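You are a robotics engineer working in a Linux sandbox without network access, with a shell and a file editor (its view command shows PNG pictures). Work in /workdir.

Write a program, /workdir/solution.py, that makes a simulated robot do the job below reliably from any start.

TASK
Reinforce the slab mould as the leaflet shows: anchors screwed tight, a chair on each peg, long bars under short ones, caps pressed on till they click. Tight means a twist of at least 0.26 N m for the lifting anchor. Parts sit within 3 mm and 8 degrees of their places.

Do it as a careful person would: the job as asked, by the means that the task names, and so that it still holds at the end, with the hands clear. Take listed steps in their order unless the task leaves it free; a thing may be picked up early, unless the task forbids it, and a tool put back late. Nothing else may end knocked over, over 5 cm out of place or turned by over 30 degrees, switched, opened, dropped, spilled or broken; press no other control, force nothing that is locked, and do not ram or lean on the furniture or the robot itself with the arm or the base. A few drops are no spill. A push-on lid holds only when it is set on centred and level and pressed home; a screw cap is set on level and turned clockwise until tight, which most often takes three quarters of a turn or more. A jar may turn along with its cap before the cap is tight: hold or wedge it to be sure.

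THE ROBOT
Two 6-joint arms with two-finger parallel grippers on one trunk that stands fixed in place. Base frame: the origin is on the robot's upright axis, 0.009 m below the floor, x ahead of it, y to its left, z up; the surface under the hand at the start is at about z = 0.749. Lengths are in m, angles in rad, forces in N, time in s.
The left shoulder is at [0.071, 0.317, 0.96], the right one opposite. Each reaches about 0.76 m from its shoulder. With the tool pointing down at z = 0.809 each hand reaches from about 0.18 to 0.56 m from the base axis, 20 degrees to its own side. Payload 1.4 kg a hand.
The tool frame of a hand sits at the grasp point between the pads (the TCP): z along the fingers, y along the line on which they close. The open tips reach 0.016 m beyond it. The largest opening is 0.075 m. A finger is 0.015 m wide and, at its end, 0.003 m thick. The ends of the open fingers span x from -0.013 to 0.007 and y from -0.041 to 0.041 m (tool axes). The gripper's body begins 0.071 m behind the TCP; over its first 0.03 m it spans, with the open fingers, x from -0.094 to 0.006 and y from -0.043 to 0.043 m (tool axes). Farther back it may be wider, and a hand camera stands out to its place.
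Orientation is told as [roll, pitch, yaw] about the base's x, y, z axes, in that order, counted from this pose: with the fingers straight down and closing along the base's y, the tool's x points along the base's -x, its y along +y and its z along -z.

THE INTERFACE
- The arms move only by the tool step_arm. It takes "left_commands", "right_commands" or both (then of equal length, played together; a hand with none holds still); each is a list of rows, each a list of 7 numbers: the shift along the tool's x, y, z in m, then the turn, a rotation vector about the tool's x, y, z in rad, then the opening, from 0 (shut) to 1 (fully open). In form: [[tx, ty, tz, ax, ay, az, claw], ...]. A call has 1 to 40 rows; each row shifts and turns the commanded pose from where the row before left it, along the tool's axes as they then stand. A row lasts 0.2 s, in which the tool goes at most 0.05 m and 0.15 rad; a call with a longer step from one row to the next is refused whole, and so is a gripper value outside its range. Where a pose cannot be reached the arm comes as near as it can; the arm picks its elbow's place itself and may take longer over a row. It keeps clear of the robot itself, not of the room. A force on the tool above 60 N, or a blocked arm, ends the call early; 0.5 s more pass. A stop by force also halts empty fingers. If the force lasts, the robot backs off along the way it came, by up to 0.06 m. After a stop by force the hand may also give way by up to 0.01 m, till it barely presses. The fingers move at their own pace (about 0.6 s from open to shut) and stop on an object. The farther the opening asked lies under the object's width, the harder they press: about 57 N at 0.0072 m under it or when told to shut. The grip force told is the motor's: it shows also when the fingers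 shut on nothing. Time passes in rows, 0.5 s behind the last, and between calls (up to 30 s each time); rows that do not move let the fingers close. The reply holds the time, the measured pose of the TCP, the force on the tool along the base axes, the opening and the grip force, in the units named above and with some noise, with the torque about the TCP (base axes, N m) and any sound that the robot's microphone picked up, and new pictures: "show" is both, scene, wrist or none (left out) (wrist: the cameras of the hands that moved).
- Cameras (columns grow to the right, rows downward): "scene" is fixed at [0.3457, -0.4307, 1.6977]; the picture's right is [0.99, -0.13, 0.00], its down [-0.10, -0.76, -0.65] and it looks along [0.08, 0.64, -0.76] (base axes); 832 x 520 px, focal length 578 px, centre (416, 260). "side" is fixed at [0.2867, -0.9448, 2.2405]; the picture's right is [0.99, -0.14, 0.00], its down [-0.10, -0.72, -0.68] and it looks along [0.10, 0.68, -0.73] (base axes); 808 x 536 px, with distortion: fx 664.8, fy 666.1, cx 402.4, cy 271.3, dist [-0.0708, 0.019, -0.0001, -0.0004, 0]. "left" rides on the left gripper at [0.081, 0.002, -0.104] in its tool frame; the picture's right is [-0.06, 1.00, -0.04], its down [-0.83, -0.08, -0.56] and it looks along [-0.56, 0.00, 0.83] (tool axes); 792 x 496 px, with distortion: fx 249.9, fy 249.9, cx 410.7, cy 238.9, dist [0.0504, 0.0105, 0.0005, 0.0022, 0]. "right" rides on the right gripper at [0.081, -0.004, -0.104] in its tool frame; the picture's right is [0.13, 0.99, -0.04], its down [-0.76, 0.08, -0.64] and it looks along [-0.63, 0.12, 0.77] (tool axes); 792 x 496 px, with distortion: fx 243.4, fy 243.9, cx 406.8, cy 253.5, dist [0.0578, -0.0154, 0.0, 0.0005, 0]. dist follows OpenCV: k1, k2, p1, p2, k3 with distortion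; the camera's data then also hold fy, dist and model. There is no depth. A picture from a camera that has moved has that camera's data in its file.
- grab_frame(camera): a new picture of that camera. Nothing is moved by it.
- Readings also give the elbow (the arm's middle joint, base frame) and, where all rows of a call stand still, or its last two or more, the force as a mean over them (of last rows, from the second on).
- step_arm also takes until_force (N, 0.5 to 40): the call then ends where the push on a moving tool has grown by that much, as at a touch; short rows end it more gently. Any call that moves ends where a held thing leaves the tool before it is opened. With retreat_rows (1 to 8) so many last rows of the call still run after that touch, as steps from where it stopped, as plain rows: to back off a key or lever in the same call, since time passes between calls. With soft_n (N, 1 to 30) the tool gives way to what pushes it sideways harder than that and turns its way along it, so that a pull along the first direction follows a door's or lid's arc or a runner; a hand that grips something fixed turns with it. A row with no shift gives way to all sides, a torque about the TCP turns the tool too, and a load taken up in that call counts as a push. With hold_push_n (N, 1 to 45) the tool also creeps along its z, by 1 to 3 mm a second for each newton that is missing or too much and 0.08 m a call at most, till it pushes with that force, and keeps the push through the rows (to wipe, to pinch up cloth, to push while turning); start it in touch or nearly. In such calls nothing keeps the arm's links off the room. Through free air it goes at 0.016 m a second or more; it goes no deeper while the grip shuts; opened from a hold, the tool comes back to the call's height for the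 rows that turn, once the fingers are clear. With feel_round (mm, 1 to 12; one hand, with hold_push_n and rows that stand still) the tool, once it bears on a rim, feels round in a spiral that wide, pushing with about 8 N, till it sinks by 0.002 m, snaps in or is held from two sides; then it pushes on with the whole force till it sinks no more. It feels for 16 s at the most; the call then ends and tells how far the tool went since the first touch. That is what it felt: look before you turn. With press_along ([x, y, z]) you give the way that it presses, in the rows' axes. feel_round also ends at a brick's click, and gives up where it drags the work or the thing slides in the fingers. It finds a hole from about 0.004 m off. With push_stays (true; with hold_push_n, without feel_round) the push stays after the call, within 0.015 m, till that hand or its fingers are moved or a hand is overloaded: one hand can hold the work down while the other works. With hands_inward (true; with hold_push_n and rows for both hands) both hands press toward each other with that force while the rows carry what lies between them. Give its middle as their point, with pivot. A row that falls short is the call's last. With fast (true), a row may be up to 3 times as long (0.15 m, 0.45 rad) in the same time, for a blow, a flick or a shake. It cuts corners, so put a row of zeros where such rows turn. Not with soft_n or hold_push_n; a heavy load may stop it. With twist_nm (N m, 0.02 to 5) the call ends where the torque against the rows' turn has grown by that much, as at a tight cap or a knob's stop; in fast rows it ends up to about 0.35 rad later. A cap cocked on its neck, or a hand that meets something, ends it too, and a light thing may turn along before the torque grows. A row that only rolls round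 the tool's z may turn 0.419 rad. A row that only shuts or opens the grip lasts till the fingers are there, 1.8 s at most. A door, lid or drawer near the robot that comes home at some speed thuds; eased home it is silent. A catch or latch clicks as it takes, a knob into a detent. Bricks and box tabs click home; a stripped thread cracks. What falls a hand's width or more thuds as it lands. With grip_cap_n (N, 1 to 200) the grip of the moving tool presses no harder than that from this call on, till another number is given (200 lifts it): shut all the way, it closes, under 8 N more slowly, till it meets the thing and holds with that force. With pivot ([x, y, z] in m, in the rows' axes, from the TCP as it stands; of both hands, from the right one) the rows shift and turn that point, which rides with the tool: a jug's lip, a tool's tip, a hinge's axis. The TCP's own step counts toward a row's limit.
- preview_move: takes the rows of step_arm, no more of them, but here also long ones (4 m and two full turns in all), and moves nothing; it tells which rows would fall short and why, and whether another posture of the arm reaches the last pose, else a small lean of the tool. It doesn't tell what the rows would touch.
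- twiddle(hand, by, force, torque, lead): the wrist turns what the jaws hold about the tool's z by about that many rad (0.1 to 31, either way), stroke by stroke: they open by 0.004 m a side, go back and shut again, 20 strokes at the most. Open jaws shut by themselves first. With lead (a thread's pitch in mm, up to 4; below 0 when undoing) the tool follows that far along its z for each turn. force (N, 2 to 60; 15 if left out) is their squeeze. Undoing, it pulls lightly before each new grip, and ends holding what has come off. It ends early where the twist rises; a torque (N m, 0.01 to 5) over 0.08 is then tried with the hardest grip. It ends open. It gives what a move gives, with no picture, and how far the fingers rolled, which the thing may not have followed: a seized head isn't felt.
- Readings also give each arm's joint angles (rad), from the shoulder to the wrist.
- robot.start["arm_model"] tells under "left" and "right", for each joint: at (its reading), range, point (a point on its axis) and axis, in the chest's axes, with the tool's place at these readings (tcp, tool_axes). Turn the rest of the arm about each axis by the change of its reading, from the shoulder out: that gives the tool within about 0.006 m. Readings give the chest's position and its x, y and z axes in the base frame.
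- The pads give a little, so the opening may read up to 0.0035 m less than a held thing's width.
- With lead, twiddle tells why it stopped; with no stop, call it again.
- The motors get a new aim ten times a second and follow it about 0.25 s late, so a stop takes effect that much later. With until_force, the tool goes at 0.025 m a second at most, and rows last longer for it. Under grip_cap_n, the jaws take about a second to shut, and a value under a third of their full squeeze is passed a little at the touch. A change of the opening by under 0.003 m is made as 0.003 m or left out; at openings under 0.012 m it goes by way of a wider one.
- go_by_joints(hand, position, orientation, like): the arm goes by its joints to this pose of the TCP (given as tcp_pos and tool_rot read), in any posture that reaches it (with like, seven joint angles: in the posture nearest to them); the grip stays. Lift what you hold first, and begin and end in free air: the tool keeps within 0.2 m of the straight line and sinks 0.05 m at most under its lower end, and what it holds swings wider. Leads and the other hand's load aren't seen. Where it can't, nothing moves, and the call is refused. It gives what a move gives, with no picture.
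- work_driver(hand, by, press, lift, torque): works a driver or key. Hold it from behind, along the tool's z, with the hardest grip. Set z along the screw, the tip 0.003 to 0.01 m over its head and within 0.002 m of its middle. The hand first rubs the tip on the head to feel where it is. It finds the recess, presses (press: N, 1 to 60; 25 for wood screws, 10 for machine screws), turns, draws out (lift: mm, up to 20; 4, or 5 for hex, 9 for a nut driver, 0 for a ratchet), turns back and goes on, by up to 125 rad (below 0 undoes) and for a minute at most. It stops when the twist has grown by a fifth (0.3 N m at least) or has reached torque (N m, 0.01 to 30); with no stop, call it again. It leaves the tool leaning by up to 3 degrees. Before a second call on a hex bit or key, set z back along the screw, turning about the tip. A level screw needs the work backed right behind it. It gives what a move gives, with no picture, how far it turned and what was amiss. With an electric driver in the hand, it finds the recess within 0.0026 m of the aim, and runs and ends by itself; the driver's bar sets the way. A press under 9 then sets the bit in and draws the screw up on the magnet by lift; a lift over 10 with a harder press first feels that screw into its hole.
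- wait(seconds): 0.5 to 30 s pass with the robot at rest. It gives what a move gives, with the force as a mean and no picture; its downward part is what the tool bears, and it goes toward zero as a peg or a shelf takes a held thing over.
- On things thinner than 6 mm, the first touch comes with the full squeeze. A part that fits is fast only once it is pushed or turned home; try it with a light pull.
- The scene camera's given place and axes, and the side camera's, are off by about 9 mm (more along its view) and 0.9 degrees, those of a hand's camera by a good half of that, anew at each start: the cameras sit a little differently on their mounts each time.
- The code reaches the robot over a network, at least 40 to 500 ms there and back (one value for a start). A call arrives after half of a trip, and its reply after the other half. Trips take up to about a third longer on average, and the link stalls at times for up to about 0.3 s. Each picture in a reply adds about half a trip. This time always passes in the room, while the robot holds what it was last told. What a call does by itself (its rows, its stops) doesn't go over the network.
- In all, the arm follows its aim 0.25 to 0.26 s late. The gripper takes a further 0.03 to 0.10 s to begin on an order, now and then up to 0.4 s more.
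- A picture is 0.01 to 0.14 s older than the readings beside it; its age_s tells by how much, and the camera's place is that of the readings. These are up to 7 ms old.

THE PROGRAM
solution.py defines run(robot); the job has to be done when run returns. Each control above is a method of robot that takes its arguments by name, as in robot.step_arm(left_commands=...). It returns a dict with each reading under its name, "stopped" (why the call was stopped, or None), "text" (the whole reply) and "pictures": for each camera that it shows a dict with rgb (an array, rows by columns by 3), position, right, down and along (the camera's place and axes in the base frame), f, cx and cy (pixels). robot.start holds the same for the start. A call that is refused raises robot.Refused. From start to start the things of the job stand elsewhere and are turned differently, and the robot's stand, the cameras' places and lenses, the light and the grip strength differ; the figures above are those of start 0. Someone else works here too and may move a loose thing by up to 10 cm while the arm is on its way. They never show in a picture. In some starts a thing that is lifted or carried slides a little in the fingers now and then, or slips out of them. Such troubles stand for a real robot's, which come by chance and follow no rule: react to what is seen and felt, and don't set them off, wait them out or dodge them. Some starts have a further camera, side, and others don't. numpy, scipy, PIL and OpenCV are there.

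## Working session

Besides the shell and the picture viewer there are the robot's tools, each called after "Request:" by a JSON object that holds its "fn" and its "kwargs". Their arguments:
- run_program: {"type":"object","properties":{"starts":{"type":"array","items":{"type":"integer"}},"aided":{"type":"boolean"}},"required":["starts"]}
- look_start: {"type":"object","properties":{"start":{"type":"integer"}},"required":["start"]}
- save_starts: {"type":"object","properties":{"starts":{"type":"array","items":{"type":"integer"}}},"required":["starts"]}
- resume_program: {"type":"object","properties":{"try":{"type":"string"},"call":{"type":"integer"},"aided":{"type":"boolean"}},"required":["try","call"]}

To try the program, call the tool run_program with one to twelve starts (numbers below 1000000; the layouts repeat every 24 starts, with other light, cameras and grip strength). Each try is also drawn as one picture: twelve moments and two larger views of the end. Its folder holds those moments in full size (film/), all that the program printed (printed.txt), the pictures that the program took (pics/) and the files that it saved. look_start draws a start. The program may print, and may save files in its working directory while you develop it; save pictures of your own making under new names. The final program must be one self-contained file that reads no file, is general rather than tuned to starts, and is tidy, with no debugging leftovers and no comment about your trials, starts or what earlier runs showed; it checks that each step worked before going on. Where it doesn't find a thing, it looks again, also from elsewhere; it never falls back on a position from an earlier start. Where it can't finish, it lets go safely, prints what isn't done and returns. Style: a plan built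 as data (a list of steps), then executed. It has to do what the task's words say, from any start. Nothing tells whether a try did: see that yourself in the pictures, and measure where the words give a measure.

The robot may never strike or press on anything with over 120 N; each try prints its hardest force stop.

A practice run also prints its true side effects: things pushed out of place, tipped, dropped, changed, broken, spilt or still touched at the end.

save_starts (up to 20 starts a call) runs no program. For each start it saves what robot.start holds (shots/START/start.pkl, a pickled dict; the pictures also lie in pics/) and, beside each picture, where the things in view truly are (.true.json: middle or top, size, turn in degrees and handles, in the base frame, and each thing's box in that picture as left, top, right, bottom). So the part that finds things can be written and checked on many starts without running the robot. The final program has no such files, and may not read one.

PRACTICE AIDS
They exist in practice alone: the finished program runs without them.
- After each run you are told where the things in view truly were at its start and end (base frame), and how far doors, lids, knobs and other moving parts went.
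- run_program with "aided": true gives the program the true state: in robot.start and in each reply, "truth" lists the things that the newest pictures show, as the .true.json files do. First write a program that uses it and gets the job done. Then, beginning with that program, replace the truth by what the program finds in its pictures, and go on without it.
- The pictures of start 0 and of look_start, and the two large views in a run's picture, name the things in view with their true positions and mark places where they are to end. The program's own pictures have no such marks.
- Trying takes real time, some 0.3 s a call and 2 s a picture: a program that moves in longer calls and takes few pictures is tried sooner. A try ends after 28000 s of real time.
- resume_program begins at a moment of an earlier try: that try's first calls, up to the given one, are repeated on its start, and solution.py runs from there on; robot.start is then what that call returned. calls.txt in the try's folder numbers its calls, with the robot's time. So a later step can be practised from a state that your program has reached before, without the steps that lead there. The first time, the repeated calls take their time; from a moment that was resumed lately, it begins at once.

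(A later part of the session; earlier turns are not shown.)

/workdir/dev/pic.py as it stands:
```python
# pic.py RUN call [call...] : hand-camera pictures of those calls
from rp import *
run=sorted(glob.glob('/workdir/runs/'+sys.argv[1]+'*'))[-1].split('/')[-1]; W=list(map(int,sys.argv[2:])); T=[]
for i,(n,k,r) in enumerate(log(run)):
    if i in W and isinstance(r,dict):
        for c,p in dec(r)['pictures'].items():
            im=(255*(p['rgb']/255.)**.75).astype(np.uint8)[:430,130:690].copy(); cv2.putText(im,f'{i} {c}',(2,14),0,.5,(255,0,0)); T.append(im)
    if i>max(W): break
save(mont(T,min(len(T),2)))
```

```bash
cd /workdir && cat src/s8b_hands.py
```

```text
# ---------------------------------------------------------------------------- handling parts

ENTRY = {ANCHOR: 2, CHAIR: 8, CAP: 5, LONG_BAR: 26, SHORT_BAR: 16}
PROUD = {ANCHOR: 7, CHAIR: 0, CAP: 3.4, LONG_BAR: 0, SHORT_BAR: 0}
WEIGHT = {ANCHOR: 2.0, CHAIR: 0.2, CAP: 0.1, LONG_BAR: 1.9, SHORT_BAR: 1.3}
THREAD_PITCH, TIGHT_TORQUE = 1.75, 0.5
CAP_FORCE, GREATEST_LAG = 49, 0.2
NUDGE = np.array([[4, 16, 0], [12, 11, 0], [4, 0, 0]]) * MM


def misfit(thing, pose):
    """The step from a thing to the nearest twin of a pose."""
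    twins = pose @ thing.kind.twins
    step = difference(thing.pose, twins[np.argmax((twins[:, :3, :3] * thing.pose[:3, :3]).sum((1, 2)))])
    if thing.kind is not CHAIR:
        step[3:] -= thing.axis * (step[3:] @ thing.axis)
    return step


def pinched(hold):
    """The pose into which closing pads push a part: its axis midway between them, and in line if it nearly was."""
    axis = hold[:3, 2]
    flat = unit(axis * [1, abs(axis[1]) > 0.15, 1])
    contact = hold[:3, 3] + axis * ((0.008 * UP - hold[:3, 3]) @ axis)
    return nudged(shift(*contact * [1, 0, 1]), np.r_[0, 0, 0, np.cross(axis, flat)]) @ shift(*-contact) @ hold


def ends_met(bar, sights):
    """A bar slid along its axis till its ends lie where its grey gives way to the background.

    The more obliquely an end is seen, the shorter it looks and the less it counts.
    """
    radius, _, half = bar.solid.half
    offsets, slide, total = np.arange(-48, 49) / 4 * MM, np.zeros(3), 0.05
    for (view, mask), way in itertools.product(sights, (bar.axis, -bar.axis)):
        towards = unit(view.eye - bar.middle - half * way)
        slope, side = towards @ way, unit(np.cross(way, towards))
        rim = bar.middle + half * way + np.sign(slope) * radius * np.cross(way, side)
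        pixels = view.project(rim + np.outer(np.arange(-2, 3) * MM, side)[:, None] + np.outer(offsets, way))
        if sample(mask, pixels[:, 20:-20], False).all() and -0.75 < slope < 0.45:
            (miss,), (rise,) = edge_offsets(tint(view.colour(pixels).mean(0), 0, 2)[None], offsets, np.positive)
            weight = (rise > 0.08) / (0.4 + 2 * abs(slope)) ** 2
            note("end", np.sign(way.sum()), slope, rise, (miss + 0.003 * max(-slope, 1.5 * slope)) * 1e3 * np.sign(way.sum()))  # DEBUG
            slide, total = slide + weight * (miss + 0.003 * max(-slope, 1.5 * slope)) * way, total + weight
    return replace(bar, pose=shift(*slide / total) @ bar.pose)


def looseness(view):
    """How many times less exact than usual the camera's pose is, which grows as the elbow straightens."""
    return 1 + 5 * max(0.9 - view.joints[2], 0)


def about(point, angles):
    """Turns about the upright through a point."""
    return shift(*point) @ turn(2, angles) @ shift(*-point)


class Eyes(Mover):
    """Measures parts on the bench, in the hand and in the mould."""

    def register(self, view):
        """Correct a view, and its arm while it stays near, by the mould's floor and the parts fixed on it."""
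        bench, loose = self.bench, looseness(view)
        floor = view.cover([apply(bench.mould.pose, grid([-1, 1], [-1, 1], [0]) * [*INNER + 6, 0] * bench.size)])
        covered = grow(view.cover([solid.corners for solid in bench.solids()]), 4)
        marks = [(part, view, bench.unhidden(view, part, part)) for part in bench.fixed if part.kind not in BARS]
        marks.append((bench.mould, view, view.clear & floor & (1 - covered)))
        spread, spans = np.repeat([0.001, 0.002, 0], [3, 3, 1]) * loose, np.geomspace(3 + loose, 1.5, 5)
        seen = replace(bench.mould, pose=view.tool).fitted([], spread, np.eye(3), spans, marks)
        note("register", seen.match, seen.seen, difference(seen.pose, view.tool) * 1e3)  # DEBUG
        if seen.match > 0.45 and seen.seen > 200 and norm(view.tool[:3, 3] - bench.mould.middle) < 0.3:
            view.arm.drift = view.tool @ inv(seen.pose) @ view.arm.drift
            view.place(np.zeros(6))
        return view

    def sight(self, view, part, span):
        """A resting part as one view shows it, sought within so many millimetres."""
        spread, axes = freedom(part, span * MM / 2, span / 100 * (part.kind is CHAIR or abs(part.axis[2]) < 0.9))
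        spread[2], spread[4] = 0.0003 * looseness(view) ** 1.5, 0
        sights = [(view, self.bench.unhidden(view, part, part))]
        seen = max((part.fitted(sights, spread, axes, np.geomspace(first, 1.5, 6)) for first in (3, span)),
                   key=lambda fit: fit.match)
        for offset in ring(0.8 * span * MM, 0)[::4] if seen.match < 0.7 else []:
            fit = replace(part, pose=shift(*offset) @ part.pose).fitted(sights, spread, axes, np.geomspace(5, 1.5, 6))
            seen = fit if fit.match > seen.match + 0.05 else seen
        if part.kind in BARS:
            seen = ends_met(seen, sights)
        note("sight", part.kind.name, seen.match, seen.seen, difference(part.pose, seen.pose) * 1e3)  # DEBUG
        show(view, seen, sights[0][1])  # DEBUG
        return seen

    def inspect(self, part, views=()):
        """Measure a part's whole pose from three sides; a bar is looked at squarely, end by end."""
        views, corners = list(views), part.solid.corners
        for end in np.split(corners, 2) if part.kind in BARS else []:
            views.append(self.register(self.look_at(end[::6], square_to=part.axis)))
        while len(views) < 3:
            views.append(self.register(self.look_at(corners[::6], unlike=views)))
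        sights = [(view, self.bench.unhidden(view, part, part)) for view in views]
        spread = [0.004] * 3 + [0.06, 0.06, 0.15 * (part.kind is CHAIR), 0]
        seen = max((part.fitted(sights, spread, part.pose[:3, :3], np.geomspace(span, 1.5, 7)) for span in (4, 12)),
                   key=lambda fit: fit.match)
        if part.kind in BARS:
            seen = ends_met(seen, sights)
        note("inspect", part.kind.name, seen.match, seen.seen, difference(part.pose, seen.pose) * 1e3)  # DEBUG
        for view, mask in sights: show(view, seen, mask)  # DEBUG
        if seen.match < 0.42:
            raise Lost(part)
        part.move(seen.pose)

    def check_hold(self, view):
        """See how the held part lies in the fingers.

        The outline of a ribbed bar tells little of its depth and pitch, so these change only on strong evidence.
        """
        arm, part = view.arm, view.arm.held
        part.move(view.tool @ arm.hold)
        sights = [(view, self.bench.unhidden(view, part, part))]
        closing = view.tool[:3, 1]
        axes = np.c_[np.cross(closing, part.axis), closing, part.axis]
        spin = 0.06 * (part.kind is CHAIR)
        give, enough, gain = (0.25, 0.3, 0.3) if part.kind in BARS else (1, 0.65, 0.08)
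        seen = part.fitted(sights, [give * MM, 0.0007, MM, 0.015, 0.03 * give, spin, 0], axes, (4, 3, 2, 1.5, 1.5))
        for swing in sorted(np.arange(-6, 7) / 4, key=abs):
            if seen.match > (enough if swing else enough + 0.15):
                break
            guess = replace(part, pose=view.tool @ shift(z=0.008) @ turn(1, swing) @ shift(z=-0.008) @ arm.hold)
            fit = guess.fitted(sights, [0.005, 0.002, 0.005, 0.1, 0.2, 4 * spin, 0], axes, (9, 6, 4, 3, 2, 1.5, 1.5))
            seen = fit if fit.match > seen.match + gain + 0.1 * abs(swing) and fit.seen > 60 else seen
        note("hold", arm.gap * 1e3, seen.match, seen.seen, difference(arm.hold, inv(view.tool) @ seen.pose) * 1e3)  # DEBUG
        show(view, seen, sights[0][1])  # DEBUG
        if seen.match > 0.45 and seen.seen > 30:
            part.move(seen.pose)
            arm.hold = inv(view.tool) @ seen.pose


class Hands(Eyes):
    """Picks parts up, seats them, screws and presses."""

    def __init__(self, rig, bench):
        super().__init__(rig, bench)
        self.planner = Planner(rig.arms, bench)

    def aim(self, arm, joints, last, push=0.0, way=-UP):
        """The command that brings soft joints from the last angles to new ones against their friction, and pushes."""
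        force = push * way + UP * (WEIGHT[arm.held.kind] if arm.held else 0)
        give = force @ jacobian(joints, shift(z=0.012))[:3] / STIFFNESS
        return np.clip(joints + arm.bias + np.tanh((joints - last) / 0.002) * FRICTION + give, JOINT_LOW, JOINT_HIGH)

    def servo(self, arm, tool, push=0.0, look=False):
        """One step of bringing the tool exactly to a pose nearby."""
        joints = arm.joints_for(tool)
        if joint_room(joints) < -0.03:
            raise Trouble(f"the {arm.name} hand can't reach its pose")
        views = self.follow(arm, [self.aim(arm, joints, arm.links, push)], look=look)
        if not push:
            arm.bias = np.clip(arm.bias + 0.5 * (joints - arm.links), -BIAS_LIMIT, BIAS_LIMIT)
        note("servo", push, difference(tool, arm.tool) * 1e3, arm.force)  # DEBUG
        if not push and norm((arm.tool - tool)[:3, 3]) > 0.018:
            raise Trouble(f"the {arm.name} hand has met something")
        return views[0] if look else None

    def settle(self, arm, tool, within, point=(0, 0, 0.01)):
        """Servo till a point in the tool's frame is near its place, above all sideways. Returns its miss."""
        for _ in range(5):
            self.servo(arm, tool)
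            miss = apply(arm.tool, point) - apply(tool, point)
            if norm(miss * [1, 1, 0.4]) < within:
                break
        return miss

    def grip(self, arm, opening):
        """Move the fingers while the arm presses on nothing."""
        arm.opening = opening
        self.follow(arm, [self.aim(arm, arm.motors, arm.motors)], rest=2)

    def approach(self, touch):
        """Look at a part from just above and reach down to it. Returns the tool's pose for the part as seen."""
        arm, part, tool = touch.arm, touch.part, touch.tool
        on_part = inv(part.pose) @ tool
        self.planner.failed.append(tool)
        for hidden in (False, True):
            arm.opening = self.planner.opening(arm, part, tool) if touch.opening is None else touch.opening
            view = self.register(self.go(arm, arm.joints_for(raised(tool, HOVER)), look=True)[0])
            seen = part if hidden else self.sight(view, part, 12)
            if hidden or seen.match > 0.5 and seen.seen > 70:
                break
            self.inspect(part)
        part.move(seen.pose)
        if norm((part.pose @ on_part - tool)[:3, 3]) > 0.004 * (1 + looseness(view)):
            self.planner.failed.pop()
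            raise Trouble(f"the {part.kind.name} has moved")
        if self.bench.clearance((part.pose @ on_part)[None], self.balls(arm), part)[0] < -0.002:
            raise Trouble(f"the hand lacks room at the {part.kind.name}")
        for height in (0.045, 0.03, 0.016, 0.006):
            view = self.servo(arm, raised(part.pose @ on_part, height), look=height == 0.016 and arm.links[2] < 0.9)
            seen = view and self.sight(view, part, 6)
            if seen and seen.match > 0.6 and seen.seen > 70:
                part.move(seen.pose)
            if height == 0.016 and touch.cost > 1:
                self.settle(arm, raised(part.pose @ on_part, height), 0.001)
        return part.pose @ on_part

    def grasp(self, touch):
        if norm(self.settle(touch.arm, self.approach(touch), 0.0015)) > 0.004:
            raise Trouble(f"the fingers don't get round the {touch.part.kind.name}")
        self.take(touch.arm, touch.part)
        self.planner.failed.pop()

    def drag(self, touch):
        """Slide a part over the bench with the fingertips pressed on its top."""
        arm, part, tool = touch.arm, touch.part, self.approach(touch)
        push = 3.5 + WEIGHT[part.kind]
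        self.settle(arm, raised(tool, 0.002), 0.0015)
        self.servo(arm, tool, push)
        joints = arm.joints_for(shift(*np.outer(touch.drag, np.linspace(0, 1, 8))) @ tool)
        joints = joints[joint_room(joints) > -0.03]
        way = 0.4 * unit(touch.drag) - UP
        self.follow(arm, [self.aim(arm, b, a, push, way) for a, b in zip([joints[0], *joints], joints)], pace=0.2)
        note("drag", touch.drag * 1e3, (arm.tool - tool)[:3, 3] * 1e3)  # DEBUG
        part.move(shift(*touch.drag) @ part.pose)
        self.grip(arm, 0)
        if arm.gap > 0.002:
            self.grip(arm, arm.gap + 0.005)
        self.lift(arm, look=False)

    def shove(self, touch):
        """Nudge a part along with the end of a bar, from the left and the right in turn, and put the bar back."""
        arm, upright = touch.arm, touch.tool @ inv(touch.stick.tool) @ touch.stick.part.pose
        self.planner.failed.append(touch.tool)
        self.grasp(touch.stick)
        self.check_hold(self.lift(arm))
        tool = upright @ inv(arm.hold)
        nudges = [NUDGE * [1, (-1) ** k, 1] + [ahead, 0, 0]
                  for k, ahead in enumerate(np.arange(0, norm(touch.drag), 0.004))]
        steps = np.vstack([np.outer([0.05, 0.02, 0], UP), apply(turn(2, heading(touch.drag)), np.vstack(nudges))])
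        joints = arm.joints_for(shift(*steps.T) @ tool)
        joints = joints[np.cumprod(joint_room(joints) > -0.03) > 0]
        self.go(arm, joints[0])
        self.follow(arm, [self.aim(arm, b, a) for a, b in zip(joints, joints[1:])], pace=0.2)
        note("shove", touch.drag * 1e3, (arm.tool - tool)[:3, 3] * 1e3, len(joints), len(steps))  # DEBUG
        touch.part.move(shift(*touch.drag) @ touch.part.pose)
        self.check_hold(self.lift(arm))
        self.set_down(arm, self.planner.put_away(arm).target)

    def take(self, arm, part):
        """Shut the fingers on the part that is between them."""
        opening = arm.opening
        self.grip(arm, 0)
        narrow, wide = WIDTHS[part.kind][0] * part.size, 2 * part.solid.half[0]
        note("take", arm.gap / part.size)  # DEBUG
        if not narrow - 0.004 < arm.gap < wide + 0.003:
            self.grip(arm, opening)
            raise Lost(part)
        arm.held, arm.hold = part, pinched(inv(arm.tool) @ part.pose)
        self.planner.origins.append(replace(part))

    def let_go(self, arm):
        self.rig.command(arm, self.aim(arm, arm.motors, arm.motors, WEIGHT[arm.held.kind] / 2))
        part, arm.held = arm.held, None
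        self.grip(arm, self.planner.opening(arm, part, arm.tool))

    def lift(self, arm, look=True):
        """Draw the hand straight up, as far as it goes. Returns the view from there."""
        joints = arm.joints_for(raised(arm.tool, np.array([0, 0.006, 0.018, 0.034, HOVER - 0.005])))
        joints = np.vstack([arm.links, joints[joint_room(joints) > -0.03]])
        arm.bias = np.zeros(6)
        views = self.follow(arm, [self.aim(arm, b, a) for a, b in zip(joints, joints[1:])] or [arm.motors], look=look)
        return views[0] if look else None

    def carry(self, arm, target, exact):
        """Bring the held part to just above a target. Returns the twin of it that the part is turned to."""
        part = arm.held
        sweeps = range(16, 3, -2) if exact and part.kind is ANCHOR else [0]
        cost, tool, _ = self.planner.best_sweep(arm, part, target, arm.hold[None], sweeps)
        if cost == np.inf:
            raise Trouble(f"the {part.kind.name} is held so that it can't be put there")
        target = tool @ arm.hold
        self.planner.failed.append(tool)
        view = self.go(arm, arm.joints_for(raised(tool, HOVER)), look=True)[0]
        lowest = (ENTRY[part.kind] * exact + 7) * part.size
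        for heights in ((OVERHEAD - 0.002, lowest + 0.008, lowest), ()):
            part.move(view.tool @ arm.hold)
            self.check_hold(self.register(view))
            if np.abs(difference(tool, target @ inv(arm.hold)) / np.repeat([0.005, 0.12], 3)).max() > 1:
                self.planner.failed.pop()
                raise Trouble(f"the {part.kind.name} has slid in the fingers")
            for height in heights:
                view = self.servo(arm, shift(z=height) @ target @ inv(arm.hold), look=height == lowest)
        self.planner.failed.pop()
        return target

    def seat(self, arm, target):
        """Lower the held part into its seat, trying beside it where it doesn't go in."""
        part = arm.held
        entry = ENTRY[part.kind] * part.size
        foot = apply(arm.hold, -UP * part.solid.half[2] * (part.kind not in BARS))
        for offset in np.vstack([np.zeros((2, 3)), ring(0.0016, 0)[[0, 12, 4, 16, 8, 20]]]):
            tool = shift(*offset) @ target @ inv(arm.hold)
            self.settle(arm, shift(z=entry + 0.003) @ tool, 0.0008, foot)
            self.servo(arm, shift(z=entry - 0.003) @ tool, push=0.5)
            if part.kind in BARS:
                self.servo(arm, shift(z=0.006) @ tool)
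                miss = self.settle(arm, shift(z=0.001) @ tool, 0.001, foot) - 0.004 * UP
            else:
                self.servo(arm, shift(z=-0.002) @ tool, push=3)
                miss = apply(arm.tool, foot) - apply(tool, foot)
            note("seat", miss * 1e3)  # DEBUG
            if miss[2] < (0.0007 if part.kind is CAP else 0.0025):
                return
        raise Trouble(f"the {part.kind.name} does not go into its seat")

    def set_down(self, arm, target):
        """Put the held part on the bench top or the mould's floor."""
        part, target = arm.held, self.carry(arm, target, exact=False)
        self.servo(arm, shift(z=-0.002) @ target @ inv(arm.hold), push=1)
        part.move(target)
        self.let_go(arm)
        part.move(part.settled())
        self.lift(arm, look=False)

    def stroke(self, arm, anchor):
        """Turn the held anchor clockwise as far as the arm can. Returns the angle, and whether it is tight."""
        start, step = arm.tool, 0.05
        tools = about(anchor.middle, -step * np.arange(70)) @ start
        free = self.planner.costs(arm, tools, self.planner.balls(arm, anchor), anchor) < 3
        tools = tools[:np.argmin(np.r_[[True] * 3, free[3:], False])]
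        joints = arm.joints_for(tools[::2])
        path = [self.aim(arm, b, a, 3) for a, b in zip(joints, joints[1:])]

        def turned():
            return (heading(start[:3, 1]) - heading(arm.tool[:3, 1]) + 1) % (2 * PI) - 1

        stop, _ = self.rig.play({arm: path}, twist_nm=0.7 * TIGHT_TORQUE)
        for tool in tools[max(int(turned() / step), 0) + 1:][:12] if stop else []:
            self.servo(arm, tool, push=2)
            note("twist", turned(), arm.torque)  # DEBUG
            if arm.torque[2] > TIGHT_TORQUE:
                break
        note("stroke", len(path), turned(), arm.torque, arm.force, (arm.tool - tools[-1])[:3, 3] * 1e3, bool(stop))  # DEBUG
        return turned(), arm.torque[2] > TIGHT_TORQUE

    def comes_off(self, arm):
        """Whether the held part follows a light pull upward."""
        tool = arm.tool
        self.servo(arm, tool, push=-7)
        free = arm.tool[2, 3] - tool[2, 3] > 0.007
        note("pull", (arm.tool - tool)[:3, 3] * 1e3, arm.force)  # DEBUG
        if not free:
            self.servo(arm, tool, push=2)
        return free

    def screw(self, anchor, goal):
        """Screw an anchor that stands on its stud down till it is tight, stroke by stroke."""
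        holds, own = holds_of(anchor)
        holds, total = holds[(holds[:, 2, 2] < -0.8) & (own == 0)], 0.0
        while total < 2 * PI * (PROUD[ANCHOR] / THREAD_PITCH + 3):
            options = [(*self.planner.best_sweep(arm, anchor, anchor.pose, holds, range(16, 3, -2)), arm)
                       for arm in self.rig.arms if self.rig.carrier in (arm, None)]
            cost, tool, sweep, arm = min(options, key=lambda option: option[0])
            if cost == np.inf:
                raise Trouble("the anchor can't be reached for turning")
            if not arm.held:
                self.grasp(Touch(arm, anchor, tool, 0))
            elif total:
                self.let_go(arm)
                back = arm.joints_for(about(anchor.middle, np.arange(-sweep, 1) * 2 * PI / ANCHOR.spins) @ tool)
                self.follow(arm, back[np.argmin(norm(back - arm.links, axis=1)):], pace=1.5, fast=True)
                self.servo(arm, tool)
                self.take(arm, anchor)
            turned, tight = self.stroke(arm, anchor)
            if total < 1 and self.comes_off(arm):
                self.planner.failed.append(tool)
                raise Trouble("the anchor's thread has not caught")
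            total += max(turned, 0.5)
            proud = anchor.middle[2] - goal[2, 3] - THREAD_PITCH * anchor.size * turned / (2 * PI)
            anchor.move(shift(z=max(proud, 0)) @ goal)
            if tight:
                return
        raise Trouble("the anchor does not get tight")

    def press(self, cap):
        """Press a cap down with the shut fingertips, harder and harder till it clicks.

        The push leans a little toward the line from the wrist, which is the arm's softest joint.
        """
        top = cap.middle + UP * (cap.solid.half[2] - 0.002)
        azimuth, tilt = grid(np.arange(-6, 7) / 4, np.arange(0.08, 0.8, 0.03)).T
        options = []
        for arm in self.rig.arms:
            tools = (shift(*top) @ turn(2, heading(top - arm.base[:3, 3]) + azimuth) @ turn(1, PI - tilt)
                     @ shift(z=-FINGER[0, 2]))
            cost = self.planner.costs(arm, tools, hand_balls(arm, 0, 0), cap) + np.abs(azimuth) + 8 * np.abs(tilt - 0.2)
            options.append((cost.min(), arm, tools[cost.argmin()]))
        cost, arm, tool = min(options, key=lambda option: option[0])
        if cost == np.inf:
            raise Trouble("the cap can't be reached for pressing")
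        arm.opening = 0
        self.register(self.go(arm, arm.joints_for(raised(tool, 0.03)), look=True)[0])
        for height in (0.018, 0.009, 0.003):
            self.servo(arm, raised(tool, height))
        lean = unit(tool[:3, :3] @ (WRIST_TO_TCP + WRIST_LINK * UP)) * [1, 1, 0]
        way, joints, commands = lean * min(1, 0.28 / norm(lean)) - UP, arm.joints_for(tool), [arm.command]
        for push in range(3, 2 * CAP_FORCE, 6):
            commands.append(self.aim(arm, joints, arm.links, push, way))
            if self.rig.clicked or arm.force[2] > CAP_FORCE or (
                    norm((forward(commands[-1]) - forward(arm.motors))[:3, 3]) > GREATEST_LAG):
                break
            self.follow(arm, commands[-1:])
        note("press", self.rig.clicked, arm.force, norm((forward(arm.command) - forward(arm.motors))[:3, 3]))  # DEBUG
        self.follow(arm, commands[-2::-1])
        self.lift(arm, look=False)
```

```bash
cd /workdir && cat src/s9_job.py
```

```text
# ---------------------------------------------------------------------------- the job

@dataclass(eq=False)
class Step:
    """One part and its place: nominal millimetres from the middle of the mould's floor, and its turn."""
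    kind: Kind
    place: np.ndarray
    turned: np.ndarray = field(default_factory=lambda: np.eye(4))

    def __str__(self):
        return f"{self.kind.name} at {self.place[0]:.0f}, {self.place[1]:.0f} mm"


PLAN = ([Step(ANCHOR, stud + 28.2 * UP) for stud in STUDS]
        + [Step(CHAIR, peg + 23.4 * UP) for peg in PEGS]
        + [Step(LONG_BAR, np.array([x, 0, 25.4]), turn(0, PI / 2) @ turn(2, PI / 2)) for x in (60, -60)]
        + [Step(SHORT_BAR, np.array([0, y, 35.4]), turn(1, PI / 2)) for y in (-110, 0, 110)]
        + [Step(CAP, peg + 48 * UP) for peg in PEGS])
ATTEMPTS = 60
DEAREST_WAY = 10


def bench_cells(bench):
    cells = bench.dropped(plane_cells(bench.ground @ shift(0.05), (0.3, 0.55), 0.02).reshape(-1, 3)) + 0.012 * UP
    return cells[(bench.clearance(shift(*cells.T), np.zeros((1, 4))) > 0.01) & (cells[:, 0] > 0.1)]


def survey(rig, postures):
    """Calibrate the arms and find the mould. Returns the bench and the views that were taken."""
    for arm in rig.arms:
        rig.command(arm, arm.motors)
        arm.opening = FULL_GAP
    views = [view for joints in postures for view in rig.play({arm: [joints] for arm in rig.arms}, look=True)[1]]
    calibration = Calibration(rig.arms, views)
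    rig.play({arm: [PARKED[arm.name]] for arm in rig.arms})
    points = calibration.solve()
    bench = Bench(calibration.views, points)
    mover, cells = Mover(rig, bench), bench_cells(bench)
    for arm in rig.arms:
        views = []
        for peg in PEGS[[1, 2, 4, 5]]:
            around = apply(bench.mould.pose, (ring(50, 0)[::3] + peg * 0.6) * bench.size)
            views.append(mover.look_at(around, arms=[arm], unlike=views[-1:]))
            calibration.add(views[-1])
    for _ in range(8):
        calibration.add(mover.look_at(cells, need=unseen(bench, calibration.views, cells)))
    points = calibration.solve()
    return Bench(calibration.views, points), calibration.views


def unseen(bench, views, cells):
    """How much each cell still needs to be looked at."""
    return np.exp(-3 * sum(bench.worth(view, view.pose[None], cells)[0] ** 2 for view in views))


def sits(part, pose):
    """Whether a part is at a pose, with some allowance for what the cameras miss."""
    off = misfit(part, pose)
    return norm(off[:2]) < 0.002 and abs(off[2]) < 0.0023 and norm(off[3:]) < 0.1


def is_set_on(part, goal):
    """Whether a part stands on its seat, or has gone part of the way home from there."""
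    start = shift(z=PROUD[part.kind] * part.size) @ goal
    off = misfit(part, start)
    engaged = PROUD[part.kind] and off[2] > 0 and norm(off[:2]) < 0.004 and norm(off[3:]) < 0.12
    return engaged or sits(part, start)


class Worker(Hands):
    """Carries out the steps of the plan and checks each one."""

    def __init__(self, rig, bench):
        super().__init__(rig, bench)
        self.chosen = self.last_seen = None
        self.done, self.jostled = {}, False

    @property
    def to_do(self):
        return [step for step in PLAN if step not in self.done]

    def search(self, kinds, views, around=None):
        """Look, from more and more places, till parts of some kinds are found."""
        cells = bench_cells(self.bench)
        for count in range(14):
            doubtful = []
            if len(views) >= 3:
                kinds, doubtful = find_parts(self.bench, views, kinds)
                note("search", [k.name for k in kinds], [(d.kind.name, round(float(d.match), 2)) for d in doubtful[:3]])  # DEBUG
            if not kinds:
                return
            doubtful = [part for part in doubtful if part.kind in kinds and part.match > 0.35]
            if doubtful and count % 2 == 0:
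                views.append(self.look_at(doubtful[0].solid.corners[::4], unlike=views[-2:]))
            else:
                away = 0 if around is None else norm((cells - around)[:, :2], axis=1) / (0.1 + 0.04 * count)
                need = np.exp(-away ** 2) * unseen(self.bench, views, cells)
                views.append(self.look_at(cells, need=need, unlike=views[-1:]))

    def measure(self, part, pose, view):
        """See how a part sits. One view will do for a small part that it shows clearly at the pose it should have."""
        seen = self.sight(view, part, 4) if part.kind in (CHAIR, CAP) else None
        if seen and seen.match > 0.6 and seen.seen > 100 and sits(seen, pose):
            part.move(seen.pose)
        else:
            self.inspect(part, [view])

    def fetch(self, touch):
        """Pick a part up, or slide it and see where it has got to."""
        part = self.chosen = touch.part
        if not touch.drag.any():
            self.grasp(touch)
            self.check_hold(self.lift(touch.arm))
        else:
            (self.shove if touch.stick else self.drag)(touch)
            self.bench.parts.remove(part)
            self.search([part.kind], [], part.middle)

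    def rescue(self, parts):
        """Get at one of some parts that lie badly, or first at a neighbour that is in the way."""
        touch = cheapest(map(self.planner.last_resort, parts))
        if touch.cost > 6:
            others = [part for part in self.bench.loose if part not in parts and part.kind not in BARS
                      and norm(part.middle - touch.part.middle) < 0.13]
            touch = cheapest([touch, *map(self.planner.last_resort, others)])
        note("ASIDE" if touch.part not in parts else "ODD" if not touch.drag.any() else "SHOVE" if touch.stick else "PUSH", touch.cost, touch.arm.name, touch.part.middle, touch.arm.joints_for(touch.tool), touch.drag)  # DEBUG
        if touch.cost == np.inf:
            raise Trouble(f"no way was found to get at the {touch.part.kind.name}")
        self.jostled |= touch.drag.any()
        self.fetch(touch)

    def advance(self, parts, step):
        """Take one of some parts a leg nearer to a step's goal."""
        goal = self.goal_of(step)
        leg = self.planner.next_leg(parts, goal)
        note("LEG", (leg.grasp.arm if leg.grasp else self.rig.carrier).name, leg.cost, leg.target is goal, leg.grasp and leg.grasp.part.middle, leg.target[:3, 3])  # DEBUG
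        if leg.grasp and (leg.cost > DEAREST_WAY or leg.grasp.cost > 3):
            self.rescue(parts)
            return
        if leg.grasp:
            self.fetch(leg.grasp)
        elif leg.cost > DEAREST_WAY:
            leg = self.planner.put_away(self.rig.carrier)
            note("AWAY", leg.cost, leg.target[:3, 2:].T)  # DEBUG
        arm, part = self.rig.carrier, self.rig.carrier.held
        if leg.target is not goal:
            self.set_down(arm, leg.target)
            return
        target = self.carry(arm, shift(z=PROUD[part.kind] * part.size) @ goal, exact=True)
        self.seat(arm, target)
        part.move(target)
        if part.kind is ANCHOR:
            self.fasten(part, step)
        else:
            self.let_go(arm)
            self.measure(part, target, self.register(self.lift(arm)))

    def fasten(self, part, step):
        """Screw or press a part that is set on its seat."""
        goal = self.goal_of(step)
        if part.kind is ANCHOR:
            self.screw(part, goal)
            arm = self.rig.carrier
            self.let_go(arm)
            self.inspect(part, [self.register(self.lift(arm))])
        elif part.kind is CAP:
            if not self.rig.clicked:
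                self.press(part)
            if not self.rig.clicked:
                self.inspect(part)
                if part.middle[2] - goal[2, 3] > PROUD[CAP] * part.size / 2 or not is_set_on(part, goal):
                    raise Trouble("the cap has not gone home")
            self.rig.clicked = False
            part.move(goal)
        self.accept(part, step)

    def accept(self, part, step):
        """Count a step as done if its part sits as it should."""
        note("SITS", part.kind.name, -misfit(part, self.goal_of(step)).reshape(2, 3) @ self.bench.ground[:3, :3] * 1e3)  # DEBUG
        if sits(part, self.goal_of(step)):
            self.bench.fixed.append(part)
            self.done[step] = part

    def recover(self, trouble):
        """Draw the hands back after a mishap, and look for a part that has gone astray."""
        lost = trouble.part if isinstance(trouble, Lost) else None
        if lost:
            self.bench.parts.remove(lost)
            self.last_seen = lost.middle
        for arm in self.rig.arms:
            if lost and arm.held is lost:
                arm.held, self.last_seen = None, arm.tool[:3, 3]
            if self.bench.clearance(arm.tool[None], self.balls(arm), arm.held)[0] < 0.01:
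                self.lift(arm, look=False)
            self.jostled |= norm(arm.tool[:3, 3] - self.bench.mould.middle) < 0.2
        if lost:
            self.search([lost.kind], [], self.last_seen)

    def review(self):
        """See whether the chairs and bars that nothing lies on have been knocked; if so, take their steps up anew."""
        for step, part in reversed(list(self.done.items())):
            above = [self.done[later] for later in PLAN[PLAN.index(step) + 1:] if later in self.done]
            points = part_balls(part, part.pose)[:, :3]
            if part.kind in (CHAIR, *BARS) and all(other.solid.distance(points).min() > 0.012 for other in above):
                self.bench.fixed.remove(self.done.pop(step))
                self.measure(part, self.goal_of(step), self.register(self.look_at(part.solid.corners[::6])))
                self.accept(part, step)
        self.jostled = False

    def goal_of(self, step):
        """The pose that a step's part is to have. A cap goes where its chair has been seen to stand."""
        goal = self.bench.mould.pose @ shift(*step.place * self.bench.size) @ step.turned
        if step.kind is CAP:
            chair = min((part for part in self.bench.fixed if part.kind is CHAIR),
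                        key=lambda part: norm(part.middle - goal[:3, 3]))
            goal[:2, 3] = (goal[:2, 3] + chair.middle[:2]) / 2
        return goal

    def attempt(self, step):
        """Do the next thing that a step needs. Returns whether it is done, or an earlier step has to come first."""
        if step is not self.to_do[0]:
            return True
        kind, goal, arm = step.kind, self.goal_of(step), self.rig.carrier
        loose = [part for part in self.bench.loose if part.kind is kind]
        nearby = [part for part in loose if norm((part.middle - goal[:3, 3])[:2]) < 0.045]
        shaft = part_balls(Thing(kind, goal, self.bench.size), goal)[:, :3] + np.arange(8)[:, None, None] * 0.01 * UP
        strays = [part for part in self.bench.loose
                  if part.kind is not kind and part.solid.distance(shaft).min() < 0.005]
        if arm and arm.held.kind is kind:
            self.advance([arm.held], step)
        elif arm:
            self.set_down(arm, self.planner.put_away(arm).target)
        elif self.jostled:
            self.review()
        elif strays:
            self.rescue(strays)
        elif nearby and is_set_on(nearby[0], goal):
            self.fasten(nearby[0], step)
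        elif loose:
            self.advance(nearby or [part for part in loose if part is self.chosen] or loose, step)
        else:
            self.search([kind], [], self.last_seen)
        return step in self.done

    def withdraw(self):
        """Put down whatever is held and take both hands out of the way."""
        if self.rig.carrier:
            self.set_down(self.rig.carrier, self.planner.put_away(self.rig.carrier).target)
        self.park(self.rig.arms)
        return True

    def persist(self, action, attempts):
        """Repeat an action till it tells of success, making good what goes wrong on the way."""
        trouble = None
        for _ in range(attempts):
            try:
                if trouble:
                    pending, trouble = trouble, None
                    self.recover(pending)
                if action():
                    return
            except MISHAPS as mishap:
                note("TROUBLE", mishap, "" if isinstance(mishap, Trouble) else ("CRASH", [(f.name, f.lineno) for f in __import__("traceback").extract_tb(mishap.__traceback__)]))  # DEBUG
                trouble = mishap
        raise trouble or Trouble("the part does not come to sit in its place")

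    def do(self, step):
        self.persist(lambda: self.attempt(step), ATTEMPTS)


def prepare(rig, swings=(0, 0.15, -0.15)):
    """Find the bench and its parts. If that fails, look again with the arms swung aside."""
    try:
        bench, views = survey(rig, SURVEY + swings[0] * np.eye(6)[0])
    except MISHAPS:
        if len(swings) == 1:
            raise
        return prepare(rig, swings[1:])
    worker = Worker(rig, bench)
    worker.search([step.kind for step in PLAN], list(views))
    return worker


def run(robot):
    try:
        worker = prepare(Rig(robot))
    except MISHAPS as mishap:
        print(f"Nothing is done: {mishap}.")
        return
    try:
        while worker.to_do:
            worker.do(worker.to_do[0])
    except MISHAPS as mishap:
        print(f"Stopped: {mishap}. Not done: {'; '.join(map(str, worker.to_do))}.")
    try:
        worker.persist(worker.withdraw, 4)
    except MISHAPS as mishap:
        print(f"The hands are not clear: {mishap}.")
```

View /workdir/runs/043_start397/pics/000_scene.png

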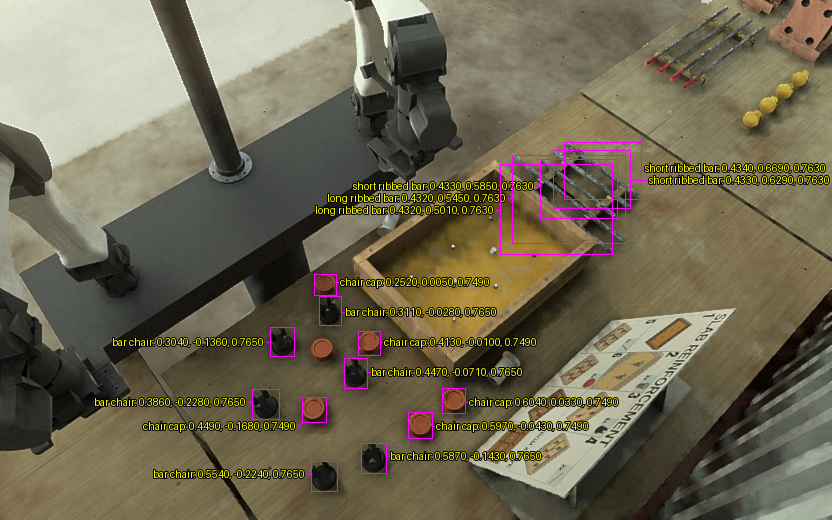

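```bash
cd /workdir/dev && python3 pic.py 042_start397 54 235 251 260 281 283 && ls && cat rp.py && cat ../src/z_debug.py && cat f.sh
```

```text
align.py
cal10.py
cmds.py
common.py
e1.py
e2.py
e3.py
e4.py
e5.py
e6.py
e7.py
ed.py
errfit.py
errm.py
f.sh
fake.py
fing.py
fr.py
g0.py
h1.pkl
h1.txt
h2.pkl
h2.txt
h3.pkl
k0.py
lg.py
light.py
mk_replay.py
mont.py
mounts.pkl
ortho.py
par.sh
pic.py
plot.py
recal.py
replay.pkl
rp.py
sfm.py
shp.py
sol.py
sol_old.py
st.py
t1.py
t10.py
t11.py
t12.py
t13.py
t14.py
t15.py
t16.py
t17.py
t18.py
t19.py
t2.py
t20.py
t21.py
t22.py
t23.py
t24.py
t25.py
t26.py
t27.py
t28.py
t29.py
t3.py
t30.py
t31.py
t32.py
t33.py
t34.py
t35.py
t36.py
t37.py
t38.py
t4.py
t40.py
t41.py
t42.py
t43.py
t44.py
t45.py
t5.py
t50.py
t51.py
t52.py
t53.py
t54.py
t55.py
t56.py
t57.py
t58.py
t59.py
t6.py
t60.py
t61.py
t62.py
t63.py
t64.py
t65.py
t66.py
t67.py
t68.py
t69.py
t7.py
t70.py
t71.py
t72.py
t73.py
t74.py
t8.py
t9.py
tiles.py
top.py
unused.py
x_drag.py
x_hyst.py
x_servo.py
x_sweep.py
import sys,pickle,time,os,glob
import sol
from sol import *
np.set_printoptions(precision=4,suppress=True,linewidth=170)
def log(run):
    f=open(f'/workdir/runs/{run}/log.pkl','rb')
    while 1:
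        try: n,k,r=pickle.load(f)
        except Exception: return
        yield n,k,r
def dec(r): return dict(r,pictures={c:dict(v,rgb=cv2.imdecode(v['rgb'],1)) for c,v in r['pictures'].items()})
class End(BaseException): pass
class Replay:
    class Refused(Exception): pass
    def __init__(s,run): s.it=log(run); s.start=dec(next(s.it)[2]); s.n=0
    def __getattr__(s,name):
        def call(**k):
            try: n,k0,r=next(s.it)
            except StopIteration: raise End()
            s.n+=1; assert n==name,(s.n,n,name)
            if isinstance(r,str): raise s.Refused(r)
            return dec(r)
        return call
def save(im,name='a'): cv2.imwrite(f'/workdir/v/{name}.png',np.clip(im,0,255).astype(np.uint8)[...,::-1] if im.ndim==3 else np.clip(im,0,255).astype(np.uint8))
def mont(T,cols):
    T=[np.dstack([t]*3) if t.ndim==2 else t for t in T]; H=max(t.shape[0] for t in T);W=max(t.shape[1] for t in T); M=np.zeros((H*((len(T)+cols-1)//cols),W*cols,3),np.float32)
    for i,t in enumerate(T): M[i//cols*H:i//cols*H+t.shape[0],i%cols*W:i%cols*W+t.shape[1]]=t
    return M
def tile(view,things,S=300,mask=None,gamma=.7,pad=1.25):
    pts=np.vstack([view.outline(t.pieces,view.clear if mask is None else mask)[0] for t in things]); 
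    uv=view.project(np.vstack(things[0].pieces)); uv=np.clip(uv,0,[792,496]); c=(uv.max(0)+uv.min(0))/2; k=S/((uv.max(0)-uv.min(0)).max()*pad+6)
    im=cv2.warpAffine(view.rgb,np.array([[k,0,S/2-k*c[0]],[0,k,S/2-k*c[1]]]),(S,S),flags=cv2.INTER_CUBIC); im=(255*(im/255.)**gamma).astype(np.uint8)
    for u in view.project(pts): cv2.circle(im,tuple(np.round(((u-c)*k+S/2)*16).astype(int).tolist()),8 if k>2 else 1,(0,255,255),-1,8,4)
    return im
def photo(sights,cells,normal=UP,power=2):
    tot=0;w=1e-9
    for v,m in sights:
        px=v.project(cells); t=v.eye-cells; s=sample(m,px,False)*(0.3*np.maximum(t@normal,0)/(t**2).sum(-1))**power; tot=tot+v.colour(px)*s[...,None]; w=w+s
    return tot/w[...,None]
def ruled(im,n):
    im=im.copy(); h,w=im.shape[:2]; im[h//2%n::n,::4]=255,0,0; im[::4,w//2%n::n]=255,0,0; im[h//2]=im[:,w//2]=0,0,255; return im
def cal(n): return pickle.load(open(f'/workdir/cal/{n}.pkl','rb'))
def bench_of(n): return cal(n)[:4]
ALL=[CAP]*6+[CHAIR]*6+[ANCHOR]*2+[LONG_BAR]*2+[SHORT_BAR]*3
def scene(n,light=True):
    rig,b,views,truth,parts=cal('l'*light+str(n)); K={k.name:k for k in ALL}; b.mould=replace(b.mould,kind=MOULD); b.tall=b.walls+[b.leaflet,box(TRUNK)]
    b.parts=[Thing(K[k],p,b.size) for k,p in parts]
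    return rig,b,views,truth
def goals(b):
    P=lambda p,z:b.mould.pose@shift(*(np.array(p)+[0,0,z])*b.size)
    return [(ANCHOR,P(s,28.2)) for s in STUDS]+[(CHAIR,P(s,23.4)) for s in PEGS]+[(LONG_BAR,P([x,0,0],25.4)@turn(2,PI/2)@turn(1,PI/2)) for x in (60,-60)]+[(SHORT_BAR,P([0,y,0],35.4)@turn(1,PI/2)) for y in (-110,0,110)]+[(CAP,P(s,51.4)) for s in PEGS]


import pickle as _pk, time as _time, sys as _sys, types as _types, traceback as _tb, io as _io
_G = {'n': 0, 'notes': open('notes.txt', 'w'), 'tiles': 0}
def note(*a):
    f = lambda x: '[' + ' '.join('%.3g' % v if abs(v) < 1 and np.abs(x).max() < 1.5 else '%.1f' % v for v in np.round(np.ravel(x), 3)) + ']' if isinstance(x, np.ndarray) else '%.2f' % x if isinstance(x, float) else str(x)
    print(_G['n'], *map(f, a), file=_G['notes'], flush=True)
def show(view, thing, mask, S=200):
    import os; os.makedirs('tiles', exist_ok=True)
    pts = view.outline(thing.pieces, mask)[0]; uv = np.clip(view.project(np.vstack(thing.pieces) if thing.kind not in BARS or not len(pts) else pts), 0, [792, 496]); c = (uv.max(0) + uv.min(0)) / 2; k = S / ((uv.max(0) - uv.min(0)).max() * 1.3 + 16)
    im = cv2.warpAffine(view.rgb, np.array([[k, 0, S / 2 - k * c[0]], [0, k, S / 2 - k * c[1]]]), (S, S), flags=cv2.INTER_CUBIC); im = (255 * (im / 255.) ** .7).astype(np.uint8)
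    for u in view.project(pts)[::2]: cv2.circle(im, tuple(np.round(((u - c) * k + S / 2) * 16).astype(int).tolist()), 4, (0, 255, 255), -1, 8, 4)
    cv2.putText(im, '%d %.2f' % (_G['n'], thing.match), (2, 12), 0, .45, (255, 0, 0)); _G['tiles'] += 1
    cv2.imwrite('tiles/%04d_%03d.png' % (_G['n'], _G['tiles']), im[..., ::-1])
class _P(_pk.Pickler):
    def persistent_id(s, o):
        if isinstance(o, _Spy): return '_spy'
        if isinstance(o, Kind): return o.name.upper().replace(' ', '_')
        if isinstance(o, type) and globals().get(o.__name__) is o and o.__module__ == Rig.__module__: return o.__name__
class _U(_pk.Unpickler):
    def persistent_load(s, i): return _G.get('spy') if i == '_spy' else globals()[i]
class _Spy:
    def __init__(s, robot):
        s._r = robot; s.start = robot.start; s.Refused = robot.Refused; s.f = open('log.pkl', 'wb'); s.keep('start', {}, robot.start); _G['spy'] = s
    def keep(s, name, k, r):
        if isinstance(r, dict):
            for l in r['text'].splitlines():
                if not l.startswith(('t:', 'left_', 'right_', 'chest', 'left joints', 'right joints')) and l.strip(): note('TEXT', name, l[:230])
            r = dict(r, pictures={c: dict(v, rgb=cv2.imencode('.jpg', v['rgb'], [cv2.IMWRITE_JPEG_QUALITY, 96, cv2.IMWRITE_JPEG_SAMPLING_FACTOR, cv2.IMWRITE_JPEG_SAMPLING_FACTOR_444])[1]) for c, v in (r.get('pictures') or {}).items()})
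        else: note('REFUSED', name, r[:200])
        _pk.dump((name, k, r), s.f); s.f.flush()
    def __getattr__(s, name):
        def call(**k):
            _G['n'] += 1
            try: r = getattr(s._r, name)(**k)
            except s.Refused as e: s.keep(name, k, str(e)); raise
            s.keep(name, k, r); return r
        return call
_do, _prepare, _run = Worker.do, prepare, run
def _do2(self, step):
    note('STEP', len(self.bench.fixed), step, 'cpu', _time.process_time())
    for a in self.rig.arms: a.lens.__dict__.pop('features', None); a.lens.hand; a.lens.rgb = np.broadcast_to(np.uint8(0), (1, 1, 3))
    with open('state_%04d.pkl' % _G['n'], 'wb') as f: _P(f).dump(self)
    if len(self.bench.fixed) >= _G.get('until', 99): raise Trouble('debug end')
    return _do(self, step)
Worker.do = _do2
def prepare(rig, *a):
    if 'resume' not in _G: return _prepare(rig, *a)
    w = _U(open(_G['resume'], 'rb')).load(); _G['n'] = int(_G['resume'][-8:-4]); rig.__dict__.update(w.rig.__dict__); w.rig = rig; rig.clicked = False; w.done = dict(zip(PLAN, w.bench.fixed)); w.jostled = False; w.planner.origins = []
    return w
def run(robot):
    spy = _Spy(robot)
    if 'resume' in _G: Rig.__init__ = lambda s, r: None
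    try: _run(spy)
    except Exception: note('CRASH', [(f.name, f.lineno) for f in _tb.extract_tb(_sys.exc_info()[2])][2:], repr(_sys.exc_info()[1])); print('CRASH', repr(_sys.exc_info()[1])[:80])
#!/bin/bash
# f.sh 242:AN 260:CH ...
export OMP_NUM_THREADS=1 OPENBLAS_NUM_THREADS=1; cd /workdir/dev
echo $@ | xargs -n1 -P2 bash -c 'ONLY=${0#*:} python3 fake.py ${0%:*} $V 2>&1' | tr -s ' ' | cut -c1-330
```

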